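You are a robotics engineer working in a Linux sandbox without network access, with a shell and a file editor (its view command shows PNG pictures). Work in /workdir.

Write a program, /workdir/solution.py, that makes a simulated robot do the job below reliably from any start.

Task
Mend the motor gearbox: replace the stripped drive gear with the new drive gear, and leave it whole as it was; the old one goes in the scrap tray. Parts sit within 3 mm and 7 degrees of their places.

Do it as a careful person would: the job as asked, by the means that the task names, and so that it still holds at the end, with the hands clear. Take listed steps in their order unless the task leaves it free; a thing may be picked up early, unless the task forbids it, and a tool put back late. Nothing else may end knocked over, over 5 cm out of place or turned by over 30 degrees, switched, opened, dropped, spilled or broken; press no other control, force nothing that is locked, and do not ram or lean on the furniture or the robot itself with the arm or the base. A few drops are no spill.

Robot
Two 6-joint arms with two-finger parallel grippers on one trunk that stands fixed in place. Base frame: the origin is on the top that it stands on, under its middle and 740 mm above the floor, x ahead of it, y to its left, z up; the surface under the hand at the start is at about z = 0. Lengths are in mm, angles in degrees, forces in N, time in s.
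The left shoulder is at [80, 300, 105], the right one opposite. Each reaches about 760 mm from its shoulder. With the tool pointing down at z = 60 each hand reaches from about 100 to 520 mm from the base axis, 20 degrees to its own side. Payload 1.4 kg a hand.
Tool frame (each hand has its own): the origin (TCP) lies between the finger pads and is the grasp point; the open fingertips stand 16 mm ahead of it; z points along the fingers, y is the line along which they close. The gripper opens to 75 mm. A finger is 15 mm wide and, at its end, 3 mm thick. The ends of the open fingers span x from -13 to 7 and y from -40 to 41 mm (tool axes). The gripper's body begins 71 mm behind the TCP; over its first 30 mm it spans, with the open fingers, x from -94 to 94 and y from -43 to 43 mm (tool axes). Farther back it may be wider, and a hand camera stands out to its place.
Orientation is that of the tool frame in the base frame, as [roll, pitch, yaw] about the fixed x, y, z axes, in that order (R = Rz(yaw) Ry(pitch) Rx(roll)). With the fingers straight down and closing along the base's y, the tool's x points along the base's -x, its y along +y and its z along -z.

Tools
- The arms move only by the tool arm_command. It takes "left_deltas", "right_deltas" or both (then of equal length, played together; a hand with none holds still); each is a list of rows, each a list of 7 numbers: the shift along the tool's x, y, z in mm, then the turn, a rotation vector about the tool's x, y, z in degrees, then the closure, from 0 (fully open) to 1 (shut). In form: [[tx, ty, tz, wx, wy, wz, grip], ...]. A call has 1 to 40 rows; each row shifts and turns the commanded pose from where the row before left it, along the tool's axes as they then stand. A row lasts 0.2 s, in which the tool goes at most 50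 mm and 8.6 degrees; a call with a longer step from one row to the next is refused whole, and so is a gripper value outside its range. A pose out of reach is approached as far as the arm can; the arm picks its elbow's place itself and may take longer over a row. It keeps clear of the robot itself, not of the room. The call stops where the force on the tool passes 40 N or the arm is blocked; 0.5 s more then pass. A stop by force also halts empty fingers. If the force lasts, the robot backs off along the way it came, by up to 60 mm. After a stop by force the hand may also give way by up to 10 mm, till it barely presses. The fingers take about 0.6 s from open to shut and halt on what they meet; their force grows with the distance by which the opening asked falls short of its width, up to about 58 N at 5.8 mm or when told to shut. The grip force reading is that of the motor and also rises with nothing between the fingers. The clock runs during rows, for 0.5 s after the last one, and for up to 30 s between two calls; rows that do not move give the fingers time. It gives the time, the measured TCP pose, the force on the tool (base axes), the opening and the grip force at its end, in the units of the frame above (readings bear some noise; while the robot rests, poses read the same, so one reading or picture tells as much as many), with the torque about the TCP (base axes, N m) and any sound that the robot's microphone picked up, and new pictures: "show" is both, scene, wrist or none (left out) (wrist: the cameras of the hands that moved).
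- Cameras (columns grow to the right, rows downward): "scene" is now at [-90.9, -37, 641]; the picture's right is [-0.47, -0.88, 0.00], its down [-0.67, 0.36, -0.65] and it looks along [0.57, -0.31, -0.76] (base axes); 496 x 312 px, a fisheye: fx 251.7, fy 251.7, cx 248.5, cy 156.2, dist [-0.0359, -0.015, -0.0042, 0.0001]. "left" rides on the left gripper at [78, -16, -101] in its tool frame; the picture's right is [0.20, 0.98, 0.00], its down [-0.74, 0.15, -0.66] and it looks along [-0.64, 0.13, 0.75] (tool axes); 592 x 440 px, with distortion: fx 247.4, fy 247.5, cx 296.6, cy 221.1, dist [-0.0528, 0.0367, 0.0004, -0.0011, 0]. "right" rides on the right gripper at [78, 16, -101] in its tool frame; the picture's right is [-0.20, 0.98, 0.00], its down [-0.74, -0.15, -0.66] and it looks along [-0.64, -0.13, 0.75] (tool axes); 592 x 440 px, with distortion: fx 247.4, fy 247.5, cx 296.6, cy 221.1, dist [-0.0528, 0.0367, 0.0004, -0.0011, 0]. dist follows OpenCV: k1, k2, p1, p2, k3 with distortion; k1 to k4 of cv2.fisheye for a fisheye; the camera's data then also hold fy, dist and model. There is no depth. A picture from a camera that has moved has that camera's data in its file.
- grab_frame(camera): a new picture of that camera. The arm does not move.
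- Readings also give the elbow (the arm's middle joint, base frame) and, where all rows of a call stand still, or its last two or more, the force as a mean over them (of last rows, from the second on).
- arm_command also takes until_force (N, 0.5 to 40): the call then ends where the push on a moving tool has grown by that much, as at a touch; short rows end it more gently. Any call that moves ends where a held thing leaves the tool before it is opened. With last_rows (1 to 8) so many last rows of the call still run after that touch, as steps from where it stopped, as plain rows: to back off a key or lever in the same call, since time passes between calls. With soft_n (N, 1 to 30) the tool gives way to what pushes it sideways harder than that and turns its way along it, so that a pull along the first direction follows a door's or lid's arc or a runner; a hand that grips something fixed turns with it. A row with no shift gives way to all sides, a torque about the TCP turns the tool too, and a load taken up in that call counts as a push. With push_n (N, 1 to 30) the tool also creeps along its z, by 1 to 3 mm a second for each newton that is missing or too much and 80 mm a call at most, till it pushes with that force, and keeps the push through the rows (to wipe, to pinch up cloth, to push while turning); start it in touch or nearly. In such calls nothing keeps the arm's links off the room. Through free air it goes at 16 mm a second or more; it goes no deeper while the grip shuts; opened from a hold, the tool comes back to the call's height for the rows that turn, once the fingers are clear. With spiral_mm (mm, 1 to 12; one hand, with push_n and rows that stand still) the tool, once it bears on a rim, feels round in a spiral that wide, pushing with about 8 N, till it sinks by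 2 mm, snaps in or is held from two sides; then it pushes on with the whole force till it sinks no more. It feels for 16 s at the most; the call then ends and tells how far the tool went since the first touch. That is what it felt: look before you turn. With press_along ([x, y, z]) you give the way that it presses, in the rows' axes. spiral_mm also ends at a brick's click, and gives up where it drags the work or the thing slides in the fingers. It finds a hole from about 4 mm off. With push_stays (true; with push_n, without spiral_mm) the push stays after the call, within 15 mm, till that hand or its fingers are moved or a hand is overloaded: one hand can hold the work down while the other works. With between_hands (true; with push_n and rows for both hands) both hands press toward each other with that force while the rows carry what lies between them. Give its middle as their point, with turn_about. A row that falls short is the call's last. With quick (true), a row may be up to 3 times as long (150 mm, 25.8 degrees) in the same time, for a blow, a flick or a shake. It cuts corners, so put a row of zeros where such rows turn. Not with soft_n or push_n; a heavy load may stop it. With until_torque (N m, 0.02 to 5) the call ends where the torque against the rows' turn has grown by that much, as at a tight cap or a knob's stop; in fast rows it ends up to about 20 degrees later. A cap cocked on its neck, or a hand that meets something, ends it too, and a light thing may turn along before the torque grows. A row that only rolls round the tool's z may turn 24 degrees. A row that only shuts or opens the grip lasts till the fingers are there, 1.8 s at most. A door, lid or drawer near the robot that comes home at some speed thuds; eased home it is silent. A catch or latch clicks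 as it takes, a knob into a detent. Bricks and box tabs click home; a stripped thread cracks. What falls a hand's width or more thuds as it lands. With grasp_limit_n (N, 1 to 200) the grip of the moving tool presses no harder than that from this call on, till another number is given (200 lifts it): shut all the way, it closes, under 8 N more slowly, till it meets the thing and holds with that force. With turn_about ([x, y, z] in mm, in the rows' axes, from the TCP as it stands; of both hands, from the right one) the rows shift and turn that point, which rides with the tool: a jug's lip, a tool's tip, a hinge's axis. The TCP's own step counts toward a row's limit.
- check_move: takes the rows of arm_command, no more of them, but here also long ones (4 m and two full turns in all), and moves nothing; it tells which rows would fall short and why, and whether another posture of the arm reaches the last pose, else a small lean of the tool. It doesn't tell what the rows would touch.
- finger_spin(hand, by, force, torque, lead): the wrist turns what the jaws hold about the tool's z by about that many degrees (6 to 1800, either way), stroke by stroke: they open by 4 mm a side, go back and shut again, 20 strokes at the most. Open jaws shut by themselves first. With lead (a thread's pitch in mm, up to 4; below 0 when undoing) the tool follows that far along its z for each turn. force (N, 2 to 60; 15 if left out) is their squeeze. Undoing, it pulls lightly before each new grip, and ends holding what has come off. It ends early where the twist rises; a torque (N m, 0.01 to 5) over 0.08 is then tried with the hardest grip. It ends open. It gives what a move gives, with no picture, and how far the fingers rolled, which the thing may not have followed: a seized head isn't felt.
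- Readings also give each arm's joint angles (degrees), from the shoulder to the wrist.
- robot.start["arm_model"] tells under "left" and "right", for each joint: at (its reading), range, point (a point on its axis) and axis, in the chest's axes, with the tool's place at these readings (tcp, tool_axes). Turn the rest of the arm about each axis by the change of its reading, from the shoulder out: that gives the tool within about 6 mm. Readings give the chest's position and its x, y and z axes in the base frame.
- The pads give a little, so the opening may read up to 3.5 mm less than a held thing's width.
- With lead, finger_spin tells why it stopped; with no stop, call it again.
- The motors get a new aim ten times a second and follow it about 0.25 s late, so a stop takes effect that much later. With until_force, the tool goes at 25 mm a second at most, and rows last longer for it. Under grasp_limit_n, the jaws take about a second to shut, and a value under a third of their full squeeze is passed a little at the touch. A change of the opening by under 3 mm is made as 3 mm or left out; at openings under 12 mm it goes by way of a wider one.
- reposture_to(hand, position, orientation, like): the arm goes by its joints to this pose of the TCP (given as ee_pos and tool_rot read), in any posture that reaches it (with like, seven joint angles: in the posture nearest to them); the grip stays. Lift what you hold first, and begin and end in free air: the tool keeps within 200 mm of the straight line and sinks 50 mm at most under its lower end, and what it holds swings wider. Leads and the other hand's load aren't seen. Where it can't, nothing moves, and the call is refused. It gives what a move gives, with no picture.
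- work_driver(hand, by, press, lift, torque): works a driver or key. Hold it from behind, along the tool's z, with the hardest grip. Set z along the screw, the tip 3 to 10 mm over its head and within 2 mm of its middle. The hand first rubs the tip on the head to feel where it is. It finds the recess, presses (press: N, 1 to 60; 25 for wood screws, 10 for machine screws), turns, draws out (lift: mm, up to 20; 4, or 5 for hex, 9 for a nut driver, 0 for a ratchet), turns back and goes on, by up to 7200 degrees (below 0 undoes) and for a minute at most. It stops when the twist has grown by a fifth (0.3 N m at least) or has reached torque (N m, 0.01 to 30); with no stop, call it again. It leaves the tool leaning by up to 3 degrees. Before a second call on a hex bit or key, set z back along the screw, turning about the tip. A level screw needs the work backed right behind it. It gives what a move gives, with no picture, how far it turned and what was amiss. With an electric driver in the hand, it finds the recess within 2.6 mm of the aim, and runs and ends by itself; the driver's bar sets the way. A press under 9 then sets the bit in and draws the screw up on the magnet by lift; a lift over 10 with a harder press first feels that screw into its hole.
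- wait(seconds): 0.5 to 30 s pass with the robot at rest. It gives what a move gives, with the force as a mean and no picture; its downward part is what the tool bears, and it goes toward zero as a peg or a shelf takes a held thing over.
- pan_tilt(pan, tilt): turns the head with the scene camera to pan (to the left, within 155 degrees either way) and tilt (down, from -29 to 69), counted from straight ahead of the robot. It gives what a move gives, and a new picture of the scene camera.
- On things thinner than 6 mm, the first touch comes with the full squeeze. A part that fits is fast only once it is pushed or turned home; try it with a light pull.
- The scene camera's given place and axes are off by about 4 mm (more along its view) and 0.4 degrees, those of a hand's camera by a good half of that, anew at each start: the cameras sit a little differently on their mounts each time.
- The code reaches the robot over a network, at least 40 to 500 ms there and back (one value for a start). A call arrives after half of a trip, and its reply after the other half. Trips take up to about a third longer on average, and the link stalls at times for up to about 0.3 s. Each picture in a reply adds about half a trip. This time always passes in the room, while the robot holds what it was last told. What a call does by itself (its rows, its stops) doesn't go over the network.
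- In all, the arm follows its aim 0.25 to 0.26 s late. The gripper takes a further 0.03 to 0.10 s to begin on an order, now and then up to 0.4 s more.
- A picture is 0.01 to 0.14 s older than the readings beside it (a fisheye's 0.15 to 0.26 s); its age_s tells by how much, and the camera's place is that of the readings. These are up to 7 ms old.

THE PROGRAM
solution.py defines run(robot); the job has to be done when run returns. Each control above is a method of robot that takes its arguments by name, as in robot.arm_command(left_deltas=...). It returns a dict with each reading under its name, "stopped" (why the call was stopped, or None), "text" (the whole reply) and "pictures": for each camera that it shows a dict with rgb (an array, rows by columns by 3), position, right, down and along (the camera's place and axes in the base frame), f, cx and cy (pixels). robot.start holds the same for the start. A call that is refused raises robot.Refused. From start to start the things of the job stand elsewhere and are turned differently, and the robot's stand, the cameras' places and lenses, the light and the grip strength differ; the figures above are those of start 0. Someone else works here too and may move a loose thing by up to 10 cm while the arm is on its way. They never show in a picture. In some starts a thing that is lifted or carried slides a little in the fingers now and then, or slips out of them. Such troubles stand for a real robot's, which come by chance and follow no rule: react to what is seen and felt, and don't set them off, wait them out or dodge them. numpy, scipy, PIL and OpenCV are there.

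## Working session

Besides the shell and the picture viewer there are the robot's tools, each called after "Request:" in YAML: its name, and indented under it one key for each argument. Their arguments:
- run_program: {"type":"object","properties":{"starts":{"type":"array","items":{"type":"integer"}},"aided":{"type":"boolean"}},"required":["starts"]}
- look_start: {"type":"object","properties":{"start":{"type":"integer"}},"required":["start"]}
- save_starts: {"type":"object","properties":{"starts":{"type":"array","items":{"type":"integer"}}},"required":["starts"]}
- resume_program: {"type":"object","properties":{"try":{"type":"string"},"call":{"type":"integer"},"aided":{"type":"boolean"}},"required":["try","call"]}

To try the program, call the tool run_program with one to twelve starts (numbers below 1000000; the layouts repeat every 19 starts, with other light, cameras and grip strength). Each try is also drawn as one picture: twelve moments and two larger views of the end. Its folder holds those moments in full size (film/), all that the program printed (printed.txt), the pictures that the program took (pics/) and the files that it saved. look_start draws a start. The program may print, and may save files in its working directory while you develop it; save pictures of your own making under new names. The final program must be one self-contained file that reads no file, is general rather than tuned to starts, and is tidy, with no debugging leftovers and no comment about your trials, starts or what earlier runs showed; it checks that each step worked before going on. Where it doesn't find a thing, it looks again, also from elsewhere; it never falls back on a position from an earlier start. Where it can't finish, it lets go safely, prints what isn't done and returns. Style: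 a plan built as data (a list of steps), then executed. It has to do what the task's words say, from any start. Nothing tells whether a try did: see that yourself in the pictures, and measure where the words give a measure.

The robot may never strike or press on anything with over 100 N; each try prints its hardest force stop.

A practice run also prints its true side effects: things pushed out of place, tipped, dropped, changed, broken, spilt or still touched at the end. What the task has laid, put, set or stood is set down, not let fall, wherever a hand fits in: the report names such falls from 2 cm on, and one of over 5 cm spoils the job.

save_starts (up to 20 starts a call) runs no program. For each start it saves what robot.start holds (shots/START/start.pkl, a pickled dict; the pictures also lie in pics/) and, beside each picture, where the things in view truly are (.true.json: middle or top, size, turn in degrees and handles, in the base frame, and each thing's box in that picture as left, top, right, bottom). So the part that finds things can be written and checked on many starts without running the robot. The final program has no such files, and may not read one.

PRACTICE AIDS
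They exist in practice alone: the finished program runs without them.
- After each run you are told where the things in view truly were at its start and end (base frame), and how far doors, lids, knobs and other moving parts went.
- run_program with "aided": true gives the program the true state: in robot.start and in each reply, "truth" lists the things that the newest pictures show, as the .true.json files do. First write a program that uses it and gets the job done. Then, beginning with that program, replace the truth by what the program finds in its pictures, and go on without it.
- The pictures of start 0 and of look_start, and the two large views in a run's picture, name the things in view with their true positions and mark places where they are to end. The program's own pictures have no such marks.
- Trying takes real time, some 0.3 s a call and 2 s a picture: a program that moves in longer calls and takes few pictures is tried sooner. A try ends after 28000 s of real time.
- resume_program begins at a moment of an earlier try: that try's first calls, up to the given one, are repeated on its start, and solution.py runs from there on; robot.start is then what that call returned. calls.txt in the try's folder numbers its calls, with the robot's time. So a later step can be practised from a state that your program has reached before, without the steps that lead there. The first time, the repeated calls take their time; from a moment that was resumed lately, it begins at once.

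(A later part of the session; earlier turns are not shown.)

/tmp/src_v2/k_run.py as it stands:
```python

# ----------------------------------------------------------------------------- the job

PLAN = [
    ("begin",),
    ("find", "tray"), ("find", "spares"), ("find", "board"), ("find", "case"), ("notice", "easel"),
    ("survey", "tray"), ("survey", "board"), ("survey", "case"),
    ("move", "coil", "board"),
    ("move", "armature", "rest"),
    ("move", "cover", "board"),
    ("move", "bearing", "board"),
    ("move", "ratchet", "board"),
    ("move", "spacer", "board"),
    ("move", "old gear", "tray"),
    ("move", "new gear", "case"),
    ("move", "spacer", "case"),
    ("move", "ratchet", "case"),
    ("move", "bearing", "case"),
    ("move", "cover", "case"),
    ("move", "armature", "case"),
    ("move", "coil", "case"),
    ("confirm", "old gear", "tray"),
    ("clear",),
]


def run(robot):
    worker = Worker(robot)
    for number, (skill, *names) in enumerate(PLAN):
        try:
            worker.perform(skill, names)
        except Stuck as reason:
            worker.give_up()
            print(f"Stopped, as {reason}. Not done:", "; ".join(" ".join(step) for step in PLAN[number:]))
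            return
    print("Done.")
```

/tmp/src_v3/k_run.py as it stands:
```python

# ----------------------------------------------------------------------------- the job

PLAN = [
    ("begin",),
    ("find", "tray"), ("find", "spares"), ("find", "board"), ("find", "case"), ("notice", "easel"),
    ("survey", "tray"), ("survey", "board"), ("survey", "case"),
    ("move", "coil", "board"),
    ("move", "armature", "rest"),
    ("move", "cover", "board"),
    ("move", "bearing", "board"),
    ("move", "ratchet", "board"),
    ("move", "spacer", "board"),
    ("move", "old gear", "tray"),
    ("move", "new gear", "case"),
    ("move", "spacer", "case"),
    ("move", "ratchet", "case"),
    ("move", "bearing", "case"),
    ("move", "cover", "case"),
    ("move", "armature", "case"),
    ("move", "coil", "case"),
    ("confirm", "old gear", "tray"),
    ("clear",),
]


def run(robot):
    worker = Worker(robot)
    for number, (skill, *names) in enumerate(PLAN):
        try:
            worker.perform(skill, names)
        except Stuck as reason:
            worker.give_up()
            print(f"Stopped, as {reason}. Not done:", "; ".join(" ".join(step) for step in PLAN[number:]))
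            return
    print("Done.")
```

```bash
cd /workdir && cat src/j_skill.py src/k_run.py
```

```text
# ----------------------------------------------------------------------------- skills

HELD_DOUBT = (0.7, 0.4, 0.6, 0.6, 0.8, 0.4)  # along the fingers' course, across it and up; and about these
POSTURE_DOUBT = (0.2, 0.3, 0.3, 1.5, 1.5, 1.0)  # of the joints' offsets in a posture that is new to an arm
GLANCES = ((320, 60, 0), (330, 260, 0), (380, -130, 0))  # where the head looks
SWEEP = [np.array((x, y, 0.0)) for x in (150, 310, 470) for y in range(-330, 620, 185)]  # and where the hands do
TRIES = 7


class Worker:
    """What the robot can do with the things on the bench. Each skill checks its outcome and raises Mishap."""

    def __init__(self, robot):
        self.bench = Bench(robot)
        self.planner = Planner(self.bench)
        self.exits = {}  # for a hand at its work, the direction in which it leaves and the level at which it is free
        self.parked = set()
        self.vouched = set()  # things that were missed, but then found where they had been
        self.failures = 0  # in the present step

    # ---- going about

    def look(self, arm, expected=None):
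        """Learns from a hand's picture, which must not speak against a thing that it should show."""
        self.bench.look(arm)
        for thing in expected.lineage() if expected else ():
            loose = thing.name != "rest" and not thing.in_hand()
            if loose and thing not in self.vouched and self.bench.seen.get(thing, 1) < GONE:
                raise Lost(thing)

    def leave(self, arm):
        """Takes a hand straight out from its work."""
        direction, level = self.exits.get(arm, (UP, 0))
        for _ in range(3):
            short = level - arm.pose()[:3, 3] @ direction
            if short > 4:
                arm.go(shifted(arm.pose(), short * direction), pace=8 if arm.held else 15)
        self.exits.pop(arm, None)

    def park(self, arm):
        if arm not in self.parked:
            self.leave(arm)
            arm.follow(self.planner.route(arm, parking(arm)), pace=20 if arm.held else 35, look=False)
            self.parked.add(arm)

    def travel(self, arm, goal):
        if not self.bench.other(arm).offers:
            self.park(self.bench.other(arm))
        self.leave(arm)
        self.parked.discard(arm)
        arm.follow(self.planner.route(arm, goal), pace=20 if arm.held else 35)

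    def arrive(self, arm, goal, thing):
        """Travels to a pose by a thing, and judges that thing's place afresh from there."""
        self.travel(arm, goal)
        for each in thing.lineage() if thing else ():
            if each.loose():
                self.bench.belief.blur(each.block, (1.2, 1.2, 0, 0, 0, 0.6))
        self.look(arm, thing)

    def settle(self, arm, aim, within, thing):
        """Brings the tool to a pose that each new picture of a thing may correct."""
        blocked = 0
        for leeway in within * np.array((1, 1, 1.1, 1.3, 1.5, 1.7, 2)):
            goal = aim()
            if span(arm.pose(), goal) < 4 * leeway and apart(arm.pose(), goal) < leeway:
                return
            arm.go(goal, pace=12)
            blocked += apart(arm.pose(), goal) > 5.5
            if blocked > 1 and thing and thing.strayed:
                raise Lost(thing, "does not lie as it seemed to")
            if blocked > 1:
                raise Mishap(f"something is in the way of the {arm.side} hand")
            self.look(arm, thing)

    def begin(self):
        for arm in self.bench.arms:
            arm.find_mount(self.bench.rng)
        self.clear()

    def clear(self):
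        for arm in sorted(self.bench.arms, key=lambda arm: arm.offers):
            self.park(arm)

    # ---- finding

    def views_of(self, point, count):
        """Brings a free hand's camera to bear on a point from one side after another."""
        free = [arm for arm in self.bench.nearest(point) if not arm.held]
        for arm, aside in product(free, (0, 45, -45, 80, -80)):
            arm.opening = 15
            goal = self.planner.vantage(arm, point, aside) if count else None
            if goal is not None:
                self.travel(arm, goal)
                count -= 1
                yield arm

    def first_views(self, search):
        """Cameras that bear on where a thing was last seen, then on the whole table."""
        last = GLANCES[0] if search.thing.last_seen is None else search.thing.last_seen[:3, 3] * (1, 1, 0)
        close = self.views_of(last + UP * 15, 4 if search.is_part else 0)
        yield from (arm for arm in self.bench.arms if search.is_part and arm not in self.parked)
        yield from islice(close, 1)
        for point in GLANCES[:1 if search.is_part else None]:
            self.clear()
            self.bench.head.aim_at(point)
            yield self.bench.head
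        yield from close
        for point in sorted(SWEEP, key=lambda point: np.linalg.norm(point - last)):
            yield from self.views_of(point, 1)

    def all_views(self, search):
        """After each first view, close views of what seems to be the thing, for as long as it seems so."""
        for camera in self.first_views(search):
            yield camera
            while (point := search.hunch()) is not None:
                for arm in self.views_of(point, 4):
                    yield arm
                    if not any(lead.score > PROMISING for lead in search.near(point, 30)):
                        break

    def find(self, thing):
        """Looks for a thing until the pictures leave no doubt."""
        search = Search(self.bench, thing)
        for camera in self.all_views(search):
            search.add(self.bench.look(camera))
            if search.settled(witnesses=2 + (self.failures > 1)):
                break
        if search.best(LIKELY) is None:
            raise Stuck(f"the {thing.name} was not found")
        self.bench.adopt(thing, search.verdict())
        if thing.last_seen is not None and span(thing.last_seen, thing.pose()) < 8:
            self.vouched.add(thing)
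        self.bench.look(camera)

    def notice(self, thing):
        """Looks with the head for a thing that only has to be kept clear of."""
        search = Search(self.bench, thing)
        for point in GLANCES:
            if not search.settled():
                self.bench.head.aim_at(point)
                search.add(self.bench.look(self.bench.head))
        if search.settled():
            self.bench.adopt(thing, search.verdict())

    def survey(self, thing):
        """Looks at a thing from close by, which also tells how the arm's readings are off."""
        point = carry(thing.pose(), UP * thing.height / 2)
        arm = self.bench.nearest(point)[0]
        for aside in (20, -20):
            goal = self.planner.vantage(arm, point, aside)
            if goal is not None:
                self.travel(arm, goal)
                self.look(arm, thing)

    # ---- taking and putting

    def seize(self, arm, part, grasp, way_out, start):
        """Comes in on a part from `start` mm along `way_out`, and grips it."""
        def aim(by):
            return shifted(part.pose() @ grasp.tool, by * way_out)

        arm.opening = arm.spread = grasp.spread
        self.arrive(arm, aim(start), part)
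        self.settle(arm, partial(aim, start), 3, part)
        self.exits[arm] = way_out, aim(start)[:3, 3] @ way_out
        for short in (0, 2, 3.5):  # fingers that meet a wider part under this one try higher up
            self.settle(arm, partial(aim, short), 1.3, part)
            arm.grip(0)
            excess = arm.width - grasp.width
            if -3.5 < excess < 2.5:
                seat = inverse(arm.pose()) @ part.pose()
                part.put(arm, shifted(seat, carry(seat, grasp.pivot[:3, 3]) * (0, -1, 0)), HELD_DOUBT, grasp.pivot)
                arm.held, arm.held_width = part, arm.width
                arm.bear(WEIGHTS[part.name])
                return
            arm.grip(arm.spread, look=False)
            if excess < 0:
                break
        raise Lost(part)

    @staticmethod
    def let_go(arm):
        arm.held = None
        arm.bear(0)
        arm.grip(arm.spread, look=False)

    def take(self, arm, part, grasp):
        """Grips a part and lifts it clear."""
        self.seize(arm, part, grasp, UP, self.planner.rise(part, part.pose(), grasp))
        self.leave(arm)
        self.look(arm)

    def hand_over(self, arm, grasp, pose):
        """Holds the part out at this pose; the other hand takes it by this grasp and stands it upright."""
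        part, other = arm.held, self.bench.other(arm)
        self.travel(arm, pose @ hold_of(arm).tool)
        self.look(arm)
        arm.offers = True
        for each in (arm, other):
            self.bench.belief.blur(each.offsets, POSTURE_DOUBT)
        self.seize(other, part, grasp, -(part.pose() @ grasp.tool)[:3, 2], BACK_OFF)
        self.exits = {arm: (-arm.pose()[:3, 2], BACK_OFF - arm.pose()[:3, 3] @ arm.pose()[:3, 2])}
        arm.offers, other.offers = False, True
        self.let_go(arm)
        self.park(arm)
        other.offers = False
        for each in (arm, other):
            self.bench.belief.blur(each.offsets, POSTURE_DOUBT)
        self.look(other)
        self.set_aside(other)
        part.lose()
        self.find(part)

    def feel(self, arm, centre, radius):
        """Rubs the held part round on the rim that it rests on, pressing lightly, for it to sink in."""
        angles = np.arange(0, 541, 30)
        radii = radius * np.minimum(1, np.minimum(angles, 540 - angles) / 90)
        poses = [shifted(centre, size * bearing(angle)) for angle, size in zip(angles, radii)]
        arm.play(arm.through(poses)[1:], press=WEIGHTS[arm.held.name] + 1.5)

    def lower(self, arm, aim, within, home):
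        """Lowers the held part to a pose, feeling for the way where it is held up; `home` presses it down there."""
        press = WEIGHTS[arm.held.name] + 1.5
        arm.go(aim(), pace=5, press=press * home)
        for radius in (0, 2, 3, 4.5, 6, None):
            self.bench.look(arm, slides=radius != 0)
            high = arm.pose()[2, 3] - aim()[2, 3]
            if high < within:
                return
            if radius == 0:
                arm.go(aim(), pace=5, press=press)
            elif radius:
                self.feel(arm, above(aim(), high - 1), radius)
        raise Mishap(f"the {arm.held.name} stays {high:.0f} mm high")

    @staticmethod
    def snap_in(arm):
        """Pushes the held part straight down, ever harder, till it is heard to snap in."""
        joints, press = arm.joints, 6
        while not arm.snapped and arm.force[2] < 32 and press < 46:
            press += 4
            arm.play([joints] * 3, press=(press - 2, press, press), look=False)
        arm.play([joints] * 8, press=np.linspace(press, 3, 8), look=False)
        if not arm.snapped:
            raise Mishap(f"the {arm.held.name} does not snap in")

    def put(self, arm, parent, seat):
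        """Sets the held part down, lets go and makes sure that it stays."""
        part = arm.held
        socket, rise = socket_of(part, parent), self.planner.rise(part, pose_of(parent) @ seat, hold_of(arm))
        first, *stops = [stop - seat[2, 3] for stop in socket.stops] if socket else [8]

        def aim(height):
            return above(pose_of(parent) @ seat, height) @ hold_of(arm).tool

        self.arrive(arm, aim(rise), parent)
        self.exits[arm], arm.snapped = (UP, aim(rise)[2, 3]), False
        self.settle(arm, partial(aim, first), 0.9 if socket else 3, parent)
        for stop in stops:
            self.lower(arm, partial(aim, stop), 2.5, False)
        self.lower(arm, partial(aim, 0), 3 if socket else 7, True)
        if socket and socket.snaps:
            self.snap_in(arm)
        where = inverse(pose_of(parent)) @ part.pose()
        part.strayed = False
        if socket:
            self.bench.mount(part, parent)
            part.seat = seat
        elif lean_of(seat) < 1:
            doubt = flat(1.2, 1.5 * (part.name == "cover"))
            part.put(parent, upright(*where[:2, 3], heading(where[:3, 0]), seat[2, 3]), doubt)
        else:
            part.lose()
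        self.let_go(arm)
        self.leave(arm)
        if part.known():
            self.look(arm, part)
        else:
            self.find(part)

    def set_aside(self, arm):
        for _, *arguments in Errand(self.planner, arm.held, None).asides(arm, hold_of(arm)):
            return self.put(*arguments)
        raise Stuck(f"there is no place for the {arm.held.name}")

    def move(self, part, target):
        """Takes a part to its target: by way of the table or the other hand where no single grasp will do."""
        for _ in range(12):
            if part.parent is target and not part.strayed:
                return
            steps = list(islice(Errand(self.planner, part, target).steps(), 1 + 2 * self.failures))
            if not steps:
                break
            skill, *arguments = steps[-1]
            getattr(self, skill)(*arguments)
        if part.in_hand():
            raise Mishap(f"the {part.name} cannot be brought to the {target.name} as it is held")
        if target.name != "tray" or self.bench.floors(part.centre(part.pose())[None])[0][0] is not target:
            raise Lost(part, "cannot be gripped where it seems to be")

    def confirm(self, part, target):
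        """Looks once more that a part is on its target."""
        self.survey(part)
        self.move(part, target)

    # ---- mishaps

    def free_hands(self):
        """Takes both hands out from their work; one that has lost its part opens first."""
        for arm in self.bench.arms:
            if arm.slipped() and arm.held.parent is arm:
                arm.held.lose()
            if arm.held and arm.held.parent is not arm:
                self.let_go(arm)
        for arm in self.bench.arms:
            self.leave(arm)
        if any(arm.offers for arm in self.bench.arms):
            self.clear()
        for arm in self.bench.arms:
            arm.offers = False

    def regain(self, mishap):
        """After a mishap: finds what is missing, and sets a part that would not go in aside to be taken anew."""
        things = self.bench.things
        if isinstance(mishap, Lost) and not mishap.thing.in_hand():
            mishap.thing.lose()
        self.free_hands()
        for name in (*FIXTURES, *STANCES):
            if things[name].seat is None and things[name].last_seen is not None:
                self.find(things[name])
        for arm in self.bench.arms:
            if arm.held and not isinstance(mishap, Lost):
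                self.set_aside(arm)

    def perform(self, skill, names):
        """Does one step of the plan, trying again after each mishap."""
        mishap, self.vouched = None, set()
        for self.failures in range(TRIES):
            try:
                if mishap:
                    self.regain(mishap)
                return getattr(self, skill)(*(self.bench.things[name] for name in names))
            except Mishap as error:
                print(f"{skill} {' to '.join(names)}: {error}")
                mishap = error
        raise Stuck(mishap)

    def give_up(self):
        """Sets down what is held, and takes the hands clear."""
        for _ in range(3):
            try:
                self.free_hands()
                for arm in self.bench.arms:
                    if arm.held:
                        self.set_aside(arm)
                return self.clear()
            except (Mishap, Stuck) as error:
                print(f"letting go: {error}")


# ----------------------------------------------------------------------------- the job

def run(robot):
    worker = Worker(robot)
    for number, (skill, *names) in enumerate(PLAN):
        try:
            worker.perform(skill, names)
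        except Stuck as reason:
            worker.give_up()
            print(f"Stopped, as {reason}. Not done:", "; ".join(" ".join(step) for step in PLAN[number:]))
            return
    print("Done.")
```

```bash
cd /workdir && sed -n '125,245p' runs/023_start79/notes.txt | cut -c1-260; cat dev/mont.py; cat dev/dbg.py | head -120
```

```text
LOOK 33 left 1.2s cover 0.81 armature 0.93 new gear 0.83 spares 0.97 tray 0.72 moved [-0.4 -0.7 -0.2  0.   0.  -0.2] held [ 0.2  0.1 -0.1  0.  -0.1  0. ] ERR case[1.9 0.4 0. ] t0/0.0 armature[ 2.2 -0.3  0.2] t0/0.2
>> put left rest #33
>> park right #33
  #34 arm_command 24 {'show': 'wrist'} t 154.4 left [309.9, 426.7, 185.3] F [0.2, 0.6, -1.8] w 34.3 60.5  
LOOK 34 left 0.7s coil 0.64 armature 0.92 board 0.95 rest 0.86 moved [-0.1  0.  -0.1  0.   0.1 -0. ] held [ 0.   0.2 -0.1 -0.1  0.1  0. ] ERR armature[ 3.4  1.7 -0.9] t0/0.6 board[ 1.5  1.7 -0. ] t0/0.0
>> settle left 0.9 rest #34
  #35 arm_command 5 {'show': 'wrist'} t 157.0 left [309.9, 425.7, 166.0] F [0.3, -0.2, -1.9] w 34.3 60.0  
LOOK 35 left 0.4s coil 0.63 armature 0.91 board 0.91 rest 0.79 moved [-0.3  0.4  0.   0.   0.1  0.1] held [ 0.   0.2 -0.1 -0.1  0.1  0. ] ERR armature[ 3.3  1.2 -1.2] t0/0.3 board[ 1.6  1.6 -0. ] t0/0.0
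  #36 arm_command 1 {'show': 'wrist'} t 158.4 left [309.7, 425.2, 165.5] F [1.2, 0.8, -3.0] w 34.3 60.0  
LOOK 36 left 0.3s coil 0.64 armature 0.89 board 0.95 rest 0.82 moved [-0.  0. -0. -0.  0.  0.] held [ 0.1  0.2 -0.2 -0.1  0.1  0. ] ERR armature[ 3.3  0.7 -0.8] t1/0.2 board[ 1.5  1.5 -0. ] t0/0.0
  #37 arm_command 2 {'show': 'wrist'} t 160.0 left [310.4, 424.6, 165.6] F [-1.4, -0.3, -4.4] w 34.3 60.2  
LOOK 37 left 0.3s coil 0.60 armature 0.88 board 0.94 rest 0.81 moved [-0.1  0.3  0.1  0.1  0.   0. ] held [ 0.1  0.2 -0.1 -0.1  0.1  0. ] ERR armature[ 3.8  1.4 -0.5] t0/0.2 board[ 1.6  1.5 -0. ] t0/0.0
<< settle [-0.3  0.1 -0.8  0.1  0.1  0.1] 1s
>> lower left 2.5 False #37
  #38 arm_command 4 {'show': 'wrist'} t 161.9 left [310.9, 425.3, 153.3] F [0.6, 0.3, -2.3] w 34.3 59.9  
LOOK 38 left 0.5s coil 0.61 armature 0.89 board 0.93 rest 0.81 moved [ 0.2 -0.5 -0.  -0.   0.  -0.1] held [ 0.1  0.2 -0.2 -0.1  0.1  0. ] ERR armature[ 2.8  1.3 -0.9] t1/0.2 board[ 1.5  1.7 -0. ] t0/0.0
<< lower [ 0.6 -0.2  1.3  0.  -0.2 -0.1] 1s
>> lower left 2.5 False #38
  #39 arm_command 4 {'show': 'wrist'} t 164.1 left [310.5, 425.6, 139.2] F [0.9, -0.2, -1.4] w 34.3 60.3  
LOOK 39 left 0.4s coil 0.63 armature 0.88 board 0.91 rest 0.75 moved [ 0.1 -0.3 -0.1 -0.1 -0.  -0. ] held [ 0.1  0.2 -0.2 -0.   0.1  0. ] ERR armature[ 2.6  1.3 -1.1] t0/0.1 board[ 1.4  1.8 -0. ] t0/0.0
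<< lower [ 0.4 -0.3  0.1 -0.  -0.1  0.1] 0s
>> lower left 2.5 False #39
  #40 arm_command 3 {'show': 'wrist'} t 165.9 left [310.8, 426.0, 132.1] F [0.2, -0.5, -2.5] w 34.3 60.3  
LOOK 40 left 0.3s coil 0.66 armature 0.89 board 0.89 rest 0.74 moved [ 0.   0.1 -0.   0.1  0.   0. ] held [ 0.2  0.2 -0.2  0.   0.1  0. ] ERR armature[ 3.   2.  -1.2] t1/0.2 board[ 1.4  1.8 -0. ] t0/0.0
<< lower [ 0.9  0.4  1.   0.  -0.2  0.2] 0s
>> lower left 3 True #40
  #41 arm_command 8 {'show': 'wrist'} t 168.7 left [309.5, 425.6, 107.9] F [0.2, -0.4, 2.9] w 34.3 60.1  
LOOK 41 left 0.5s coil 0.71 armature 0.94 board 0.87 rest 0.72 moved [ 0.5  0.1  0.6  0.  -0.2  0. ] held [-0.   0.2 -0.1  0.1  0.2  0. ] ERR armature[ 3.3  1.7 -0.7] t1/0.3 board[ 1.4  1.8 -0. ] t0/0.0
<< lower [ 0.2 -0.  -0.1  0.2 -0.2 -0. ] 1s
  #42 arm_command 4 {} t 170.8 left [311.1, 426.2, 108.9] F [1.3, -0.5, -0.5] w 52.3 0.0  
  #43 arm_command 9 {'show': 'wrist'} t 173.3 left [314.7, 426.4, 186.7] F [-0.9, 0.6, -1.2] w 52.3 0.0  
LOOK 43 left 0.7s coil 0.63 armature 0.77 board 1.00 rest 0.60 moved [-0.4  0.5  0.3  0.1  0.   0.1]  ERR armature[ 2.2  1.3 -0.7] t0/0.2 board[ 1.4  1.7 -0. ] t0/0.0
<< put ('rest', array([ 0.,  0., 11.]), 0) 6s
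>> move cover board #43
>> take left cover #43
>> seize left cover 55.00905056637078 #43
>> park right #43
  #44 arm_command 23 {'show': 'wrist'} t 181.3 left [365.9, 160.8, 147.3] F [0.7, 0.8, 0.6] w 73.2 0.1  
LOOK 44 left 1.4s case 0.68 cover 0.84 new gear 0.68 spares 0.82 tray 0.73 moved [ 1.   1.4 -0.4  0.2 -0.1  0.3]  ERR case[ 1.3 -0.3  0. ] t0/0.0 cover[ 1.4 -0.3 -0.2] t0/0.0
>> settle left 3 cover #44
<< settle [-0.6  1.3  0.7  0.2 -0.2  0.5] 0s
>> settle left 1.3 cover #44
  #45 arm_command 8 {'show': 'wrist'} t 185.2 left [365.1, 159.9, 92.1] F [0.0, -0.2, 0.0] w 73.2 0.0  
LOOK 45 left 0.8s case 0.79 cover 0.72 new gear 0.86 spares 0.72 tray 0.61 moved [ 0.3  0.2  0.2  0.1 -0.1  0. ]  ERR case[ 1.3 -0.3  0. ] t0/0.0 cover[ 1.4 -0.3 -0.3] t0/0.0
  #46 arm_command 2 {'show': 'wrist'} t 187.3 left [367.6, 158.7, 92.0] F [-0.5, 0.9, -0.4] w 73.2 0.0  
LOOK 46 left 0.7s case 0.77 cover 0.77 new gear 0.84 spares 0.74 tray 0.55 moved [-0.3 -0.6 -0.1  0.  -0.  -0.2]  ERR case[ 1.3 -0.3  0. ] t0/0.0 cover[ 1.4 -0.2 -0.3] t0/0.0
  #47 arm_command 2 {'show': 'wrist'} t 189.3 left [365.4, 160.7, 90.4] F [1.2, 0.6, 0.2] w 73.2 0.1  
LOOK 47 left 0.6s case 0.75 cover 0.73 new gear 0.84 spares 0.77 tray 0.54 moved [-0.3 -0.5 -0.1  0.  -0.  -0.1]  ERR case[ 1.3 -0.3  0. ] t0/0.0 cover[ 1.4 -0.2 -0.3] t0/0.0
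  #48 arm_command 2 {'show': 'wrist'} t 191.2 left [366.7, 160.6, 90.8] F [0.1, 0.2, -0.4] w 73.2 0.0  
LOOK 48 left 0.5s case 0.76 cover 0.73 new gear 0.88 spares 0.84 tray 0.56 moved [-0.2 -0.1 -0.2  0.   0.  -0. ]  ERR case[ 1.3 -0.3  0. ] t0/0.0 cover[ 1.4 -0.2 -0.3] t0/0.0
<< settle [-0.5 -0.6 -0.8  0.   0.2 -0.1] 3s
  #49 arm_command 4 {'show': 'wrist'} t 193.4 left [366.7, 160.2, 90.7] F [-1.2, -1.6, 0.9] w 55.4 59.6  
  #50 arm_command 9 {'show': 'wrist'} t 196.0 left [368.4, 160.5, 144.4] F [-0.8, -0.8, -2.3] w 55.4 60.1   heard: pop
LOOK 50 left 4.1s case 0.80 cover 0.68 bearing 0.00 ratchet 0.72 old gear 0.35 new gear 0.70 spares 0.81 tray 0.79 moved [ 0.1  0.1 -0.3  0.   0.   0. ] held [ 0.5 -0.   0.6  0.  -1.   0. ] ERR case[ 1.3 -0.3  0. ] t0/0.0 cover[ 1.4 -0.5 -0.2] t0/1.0
>> put left board #50
>> park right #50
  #51 arm_command 34 {'show': 'wrist'} t 209.8 left [228.4, 449.2, 93.5] F [0.7, 0.8, -0.2] w 55.4 59.9  
LOOK 51 left 1.9s case 0.99 cover 0.70 coil 0.69 board 0.99 rest 0.79 moved [-0.  -0.2  0.4  0.1  0.  -0.1] held [ 0.9  0.3  0.5 -0.1 -1.  -0.1] ERR cover[4.  0.8 0. ] t1/0.1 board[ 2.3  1.  -0. ] t0/0.0
>> settle left 3 board #51
  #52 arm_command 7 {'show': 'wrist'} t 214.0 left [229.4, 445.3, 44.7] F [-1.5, 0.4, -1.0] w 55.4 60.4  
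LOOK 52 left 3.3s case 0.62 cover 0.19 coil 0.79 board 0.88 moved [-0.2  0.6  0.1  0.   0.   0.1] held [0. 0. 0. 0. 0. 0.] ERR cover[ 3.1  0.2 -0.4] t1/1.2 board[ 2.3  1.  -0. ] t0/0.0
<< settle [-0.4 -0.9 -1.  -0.3  1.2  0.3] 3s
>> lower left 7 True #52
  #53 arm_command 5 {'show': 'wrist'} t 219.1 left [228.8, 445.0, 37.7] F [0.3, -0.4, 2.6] w 55.4 60.1  
LOOK 53 left 0.7s case 0.62 cover 0.19 coil 0.87 board 0.90 moved [ 0.4 -0.1 -0.   0.  -0.1 -0.1] held [0. 0. 0. 0. 0. 0.] ERR cover[ 2.3  0.5 -0.4] t0/0.1 board[ 2.2  0.9 -0. ] t0/0.0
<< lower [-0.1 -1.5 -0.1 -0.   0.1 -0.1] 1s
  #54 arm_command 4 {} t 221.5 left [229.7, 444.7, 37.7] F [0.0, 0.1, 0.4] w 73.4 0.0  
  #55 arm_command 7 {'show': 'wrist'} t 223.6 left [229.7, 444.3, 91.2] F [0.9, 0.9, -0.5] w 73.4 0.0  
LOOK 55 left 0.7s case 0.99 cover 0.58 coil 0.64 armature 0.98 board 0.94 rest 0.82 moved [-0.1 -0.1  0.   0.   0.  -0. ]  ERR cover[ 2.7  0.7 -0.2] t0/0.0 board[ 2.2  0.9 -0. ] t0/0.0
<< put ('board', array([-14., -14.,   9.]), 0) 9s
>> move bearing board #55
>> take left bearing #55
>> seize left bearing 30 #55
>> park right #55
  #56 arm_command 20 {'show': 'wrist'} t 231.0 left [363.7, 164.3, 144.8] F [1.6, -0.8, 0.2] w 43.4 0.0  
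LOOK 56 left 1.0s case 0.57 bearing 0.82 ratchet 0.75 old gear 0.47 new gear 0.68 board 1.00 spares 0.96 tray 0.64 moved [ 1.2 -0.2 -0.4 -0.1 -0.2  0. ]  ERR case[ 1.5 -0.1 -0. ] t0/0.0 bearing[ 1.6  0.  -0.1] t0/0.0
>> settle left 3 bearing #56
<< settle [ 0.8 -1.8 -0.1 -0.3  0.1  0.3] 0s
>> settle left 1.3 bearing #56
  #57 arm_command 6 {'show': 'wrist'} t 234.0 left [362.2, 166.8, 115.5] F [1.1, -0.9, -0.4] w 43.4 0.0  
LOOK 57 left 0.8s case 0.53 bearing 0.76 ratchet 0.89 old gear 0.50 new gear 0.66 board 0.97 spares 0.96 tray 0.71 moved [ 0.2 -0.8  0.  -0.  -0.1 -0.1]  ERR case[ 1.5 -0.1 -0. ] t0/0.0 bearing[ 1.5  0.1 -0.1] t0/0.0
<< settle [-0.7 -0.1  0.6 -0.1 -0.1  0.1] 1s
  #58 arm_command 4 {'show': 'wrist'} t 236.5 left [362.6, 166.5, 115.5] F [0.8, 0.1, 0.7] w 24.7 60.0  
  #59 arm_command 6 {'show': 'wrist'} t 238.5 left [361.8, 167.4, 146.1] F [-1.2, 1.2, -0.6] w 24.7 59.9  
LOOK 59 left 0.7s case 0.55 bearing 0.75 ratchet 0.86 old gear 0.47 new gear 0.71 board 0.98 spares 0.98 tray 0.74 moved [ 0.3 -0.3  0.2 -0.  -0.1 -0. ] held [-0.  -0.  -0.  -0.  -0.3 -0. ] ERR case[ 1.6 -0.  -0. ] t0/0.0 bearing[ 1.4 -0.5 -0.4] t0/0.3
>> put left board #59
>> park right #59
>> park right #59
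  #60 arm_command 12 {} t 244.0 left [336.3, 320.9, 106.2] F [0.0, -0.6, 0.6] w 74.9 0.1   heard: thud
!! put left board the bearing slipped from the fingers
!! move bearing board the bearing slipped from the fingers
>> regain #60
  #61 arm_command 4 {} t 245.5 left [337.4, 320.1, 105.6] F [0.3, -0.5, 0.2] w 43.9 0.1  
>> find bearing #61
  #62 grab_frame 0 {'camera': 'left'} t None left None F None w None None  
LOOK 62 left 3.0s case 0.76 cover 0.54 armature 0.84 ratchet 0.66 spacer 0.08 old gear 0.27 board 0.96 rest 0.76 moved [ 0.6 -0.6 -0.1  0.  -0.  -0. ]  
>> add #62
<< add [([338.0, 312.0, 11.0], 1, np.float64(8.9), np.int64(1)), ([337.0, 558.0, 20.0], 34, np.float64(1.3), np.int64(1)), ([309.0, 553.0, 22.0], 34, np.float64(-0.2), np.int64(0)), ([345.0, 200.0, 74.0], 36, np.float64(-0.9), np.int64(0))] 5s
>> park right #62
  #63 arm_command 6 {'show': 'wrist'} t 255.7 left [308.5, 311.2, 131.0] F [-0.2, 0.1, -0.9] w 14.9 0.1  
LOOK 63 left 1.3s case 0.67 cover 0.58 coil 0.56 armature 0.89 ratchet 0.74 old gear 0.42 board 0.97 rest 0.74 spares 0.89 moved [ 0.6  0.   0.2  0.  -0.2  0.1]  
>> add #63
<< add [([339.0, 312.0, 10.0], 0, np.float64(16.3), np.int64(2)), ([337.0, 562.0, 19.0], 34, np.float64(1.6), np.int64(1)), ([308.0, 558.0, 21.0], 38, np.float64(-0.9), np.int64(0)), ([347.0, 196.0, 74.0], 33, np.float64(-3.2), np.int64(0))] 8s
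LOOK 63 left 0.4s case 0.67 cover 0.61 coil 0.55 armature 0.89 bearing 0.84 ratchet 0.75 old gear 0.40 board 0.96 rest 0.75 spares 0.87 moved [ 0.5  0.1  0.   0.  -0.  -0. ]  ERR bearing[ 1.9  0.6 -0.1] t0/0.0
<< find (array([338., 312.,  13.]), 'lean 0', 'yaw -61', None) 18s
>> move bearing board #63
>> take left bearing #63
>> seize left bearing 30 #63
>> park right #63
  #64 arm_command 10 {'show': 'wrist'} t 269.3 left [331.9, 312.9, 60.8] F [0.5, 0.4, 0.6] w 43.9 0.1  
LOOK 64 left 2.2s case 0.68 cover 0.00 armature 0.90 bearing 0.77 ratchet 0.75 spacer 0.41 old gear 0.56 board 0.99 rest 0.89 moved [ 0.6 -0.2  0.3  0.  -0.1 -0.1]  ERR bearing[ 2.   0.5 -0.1] t0/0.0
>> settle left 3 bearing #64
<< settle [-1.   1.  -1.1  0.  -0.1  0.1] 0s
>> settle left 1.3 bearing #64
  #65 arm_command 6 {'show': 'wrist'} t 273.5 left [333.1, 310.7, 31.0] F [-0.6, -0.4, 0.0] w 43.9 0.0  
LOOK 65 left 0.8s case 0.60 armature 0.77 bearing 0.77 old gear 0.35 board 0.83 rest 0.90 moved [ 0.1  0.3  0.2 -0.1 -0.   0. ]  ERR bearing[ 2.   0.5 -0.1] t0/0.0
<< settle [ 0.3 -0.5 -0.8 -0.1  0.1  0. ] 1s
  #66 arm_command 4 {'show': 'wrist'} t 275.9 left [332.9, 310.6, 31.0] F [0.1, 0.1, -0.5] w 24.7 60.1  
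  #67 arm_command 6 {'show': 'wrist'} t 277.9 left [332.0, 310.7, 62.3] F [-0.9, -0.1, -1.5] w 24.7 60.1  
LOOK 67 left 2.7s case 0.68 cover 0.00 armature 0.95 bearing 0.77 ratchet 0.69 spacer 0.32 old gear 0.56 board 0.98 rest 0.88 moved [ 0.1  0.2 -0.4  0.   0.   0. ] held [ 0.1  0.1  0.1 -0.   0.1 -0. ] ERR bearing[ 2.9  0.2 -0.2] t0/0.4
>> put left board #67
import sys, numpy as np, cv2
# mont.py out cols scale [rot] files...
out=sys.argv[1]; cols=int(sys.argv[2]); sc=float(sys.argv[3]); fs=sys.argv[4:]
rot=fs[0]=='rot'
if rot: fs=fs[1:]
ims=[]
for f in fs:
    im=cv2.imread(f)
    if rot and 'scene' not in f: im=im[::-1,::-1]
    im=cv2.resize(im,None,fx=sc,fy=sc,interpolation=cv2.INTER_CUBIC)
    cv2.putText(im,f.split('/')[-1][:-4],(5,15),0,0.5,(0,255,255),1); ims.append(im)
h=max(i.shape[0] for i in ims); w=max(i.shape[1] for i in ims)
ims=[np.pad(i,((0,h-i.shape[0]),(0,w-i.shape[1]),(0,0))) for i in ims]
while len(ims)%cols: ims.append(np.zeros_like(ims[0]))
cv2.imwrite(out,np.vstack([np.hstack(ims[i:i+cols]) for i in range(0,len(ims),cols)]))
# ---- development only
import pickle, time, re
np.set_printoptions(suppress=True, linewidth=200, precision=2)
LOGF = None
def say(*a):
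    with open('notes.txt', 'a') as f: print(*a, file=f)
def keep(tag, item):
    with open('log.pkl', 'ab') as f: pickle.dump((tag, item), f)
class Spy:
    def __init__(s, robot): s._r = robot; s.start = robot.start; s.Refused = robot.Refused; s.n = 0; s.last = robot.start; s.truth = {}; s._t(robot.start)
    def _t(s, r):
        for t in r.get('truth', []): s.truth[t['name']] = t
    def __getattr__(s, k):
        f = getattr(s._r, k)
        def call(**kw):
            r = f(**kw); s.n += 1; s.last = r; s._t(r)
            rows = kw.get('left_deltas') or kw.get('right_deltas') or []
            heard = [l for l in r['text'].split('\n') if 'heard' in l]
            side = 'right' if 'right_deltas' in kw else 'left'
            say(f'  #{s.n} {k} {len(rows)}', {a: b for a, b in kw.items() if 'deltas' not in a and b != 'none'}, 't', r.get('time_s'), side, r.get(side + '_ee_pos'), 'F', r.get(side + '_contact_force'), 'w', r.get(side + '_grip_width'), r.get(side + '_grasp_force'), r.get('stopped') or '',
                [l for l in r['text'].split('\n') if not re.match(r'(left|right)_|time_s|chest|head pan', l)][:6] if r.get('stopped') or 'reach' in r['text'] or 'spiral_mm' in kw else '', *heard)
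            if heard: print('#%d' % s.n, *heard)
            return r
        return call
def overlay(pic, edges, sc=2, flip=True):
    im = cv2.resize(np.ascontiguousarray(pic['rgb'][:, :, ::-1]), None, fx=sc, fy=sc, interpolation=cv2.INTER_CUBIC)
    miss = getattr(edges, 'miss', np.zeros(len(edges.pixels))); worth = getattr(edges, 'worth', np.ones(len(edges.pixels)))
    for p, m, w in zip(edges.pixels, miss, worth):
        c = (0, 255, 0) if abs(m) < 1 and w > 0.25 else (255, 0, 255)
        q = np.round((p + 0.5) * sc - 0.5).astype(int); k = 2 if sc >= 2 else 1
        if 0 <= q[0] < im.shape[1] and 0 <= q[1] < im.shape[0]: im[q[1]:q[1] + k, q[0]:q[0] + k] = c
    return np.ascontiguousarray(im[::-1, ::-1]) if flip and pic['model'] != 'fisheye' else im
def wrap(angle, period=360.0): return (angle + period / 2) % period - period / 2
```

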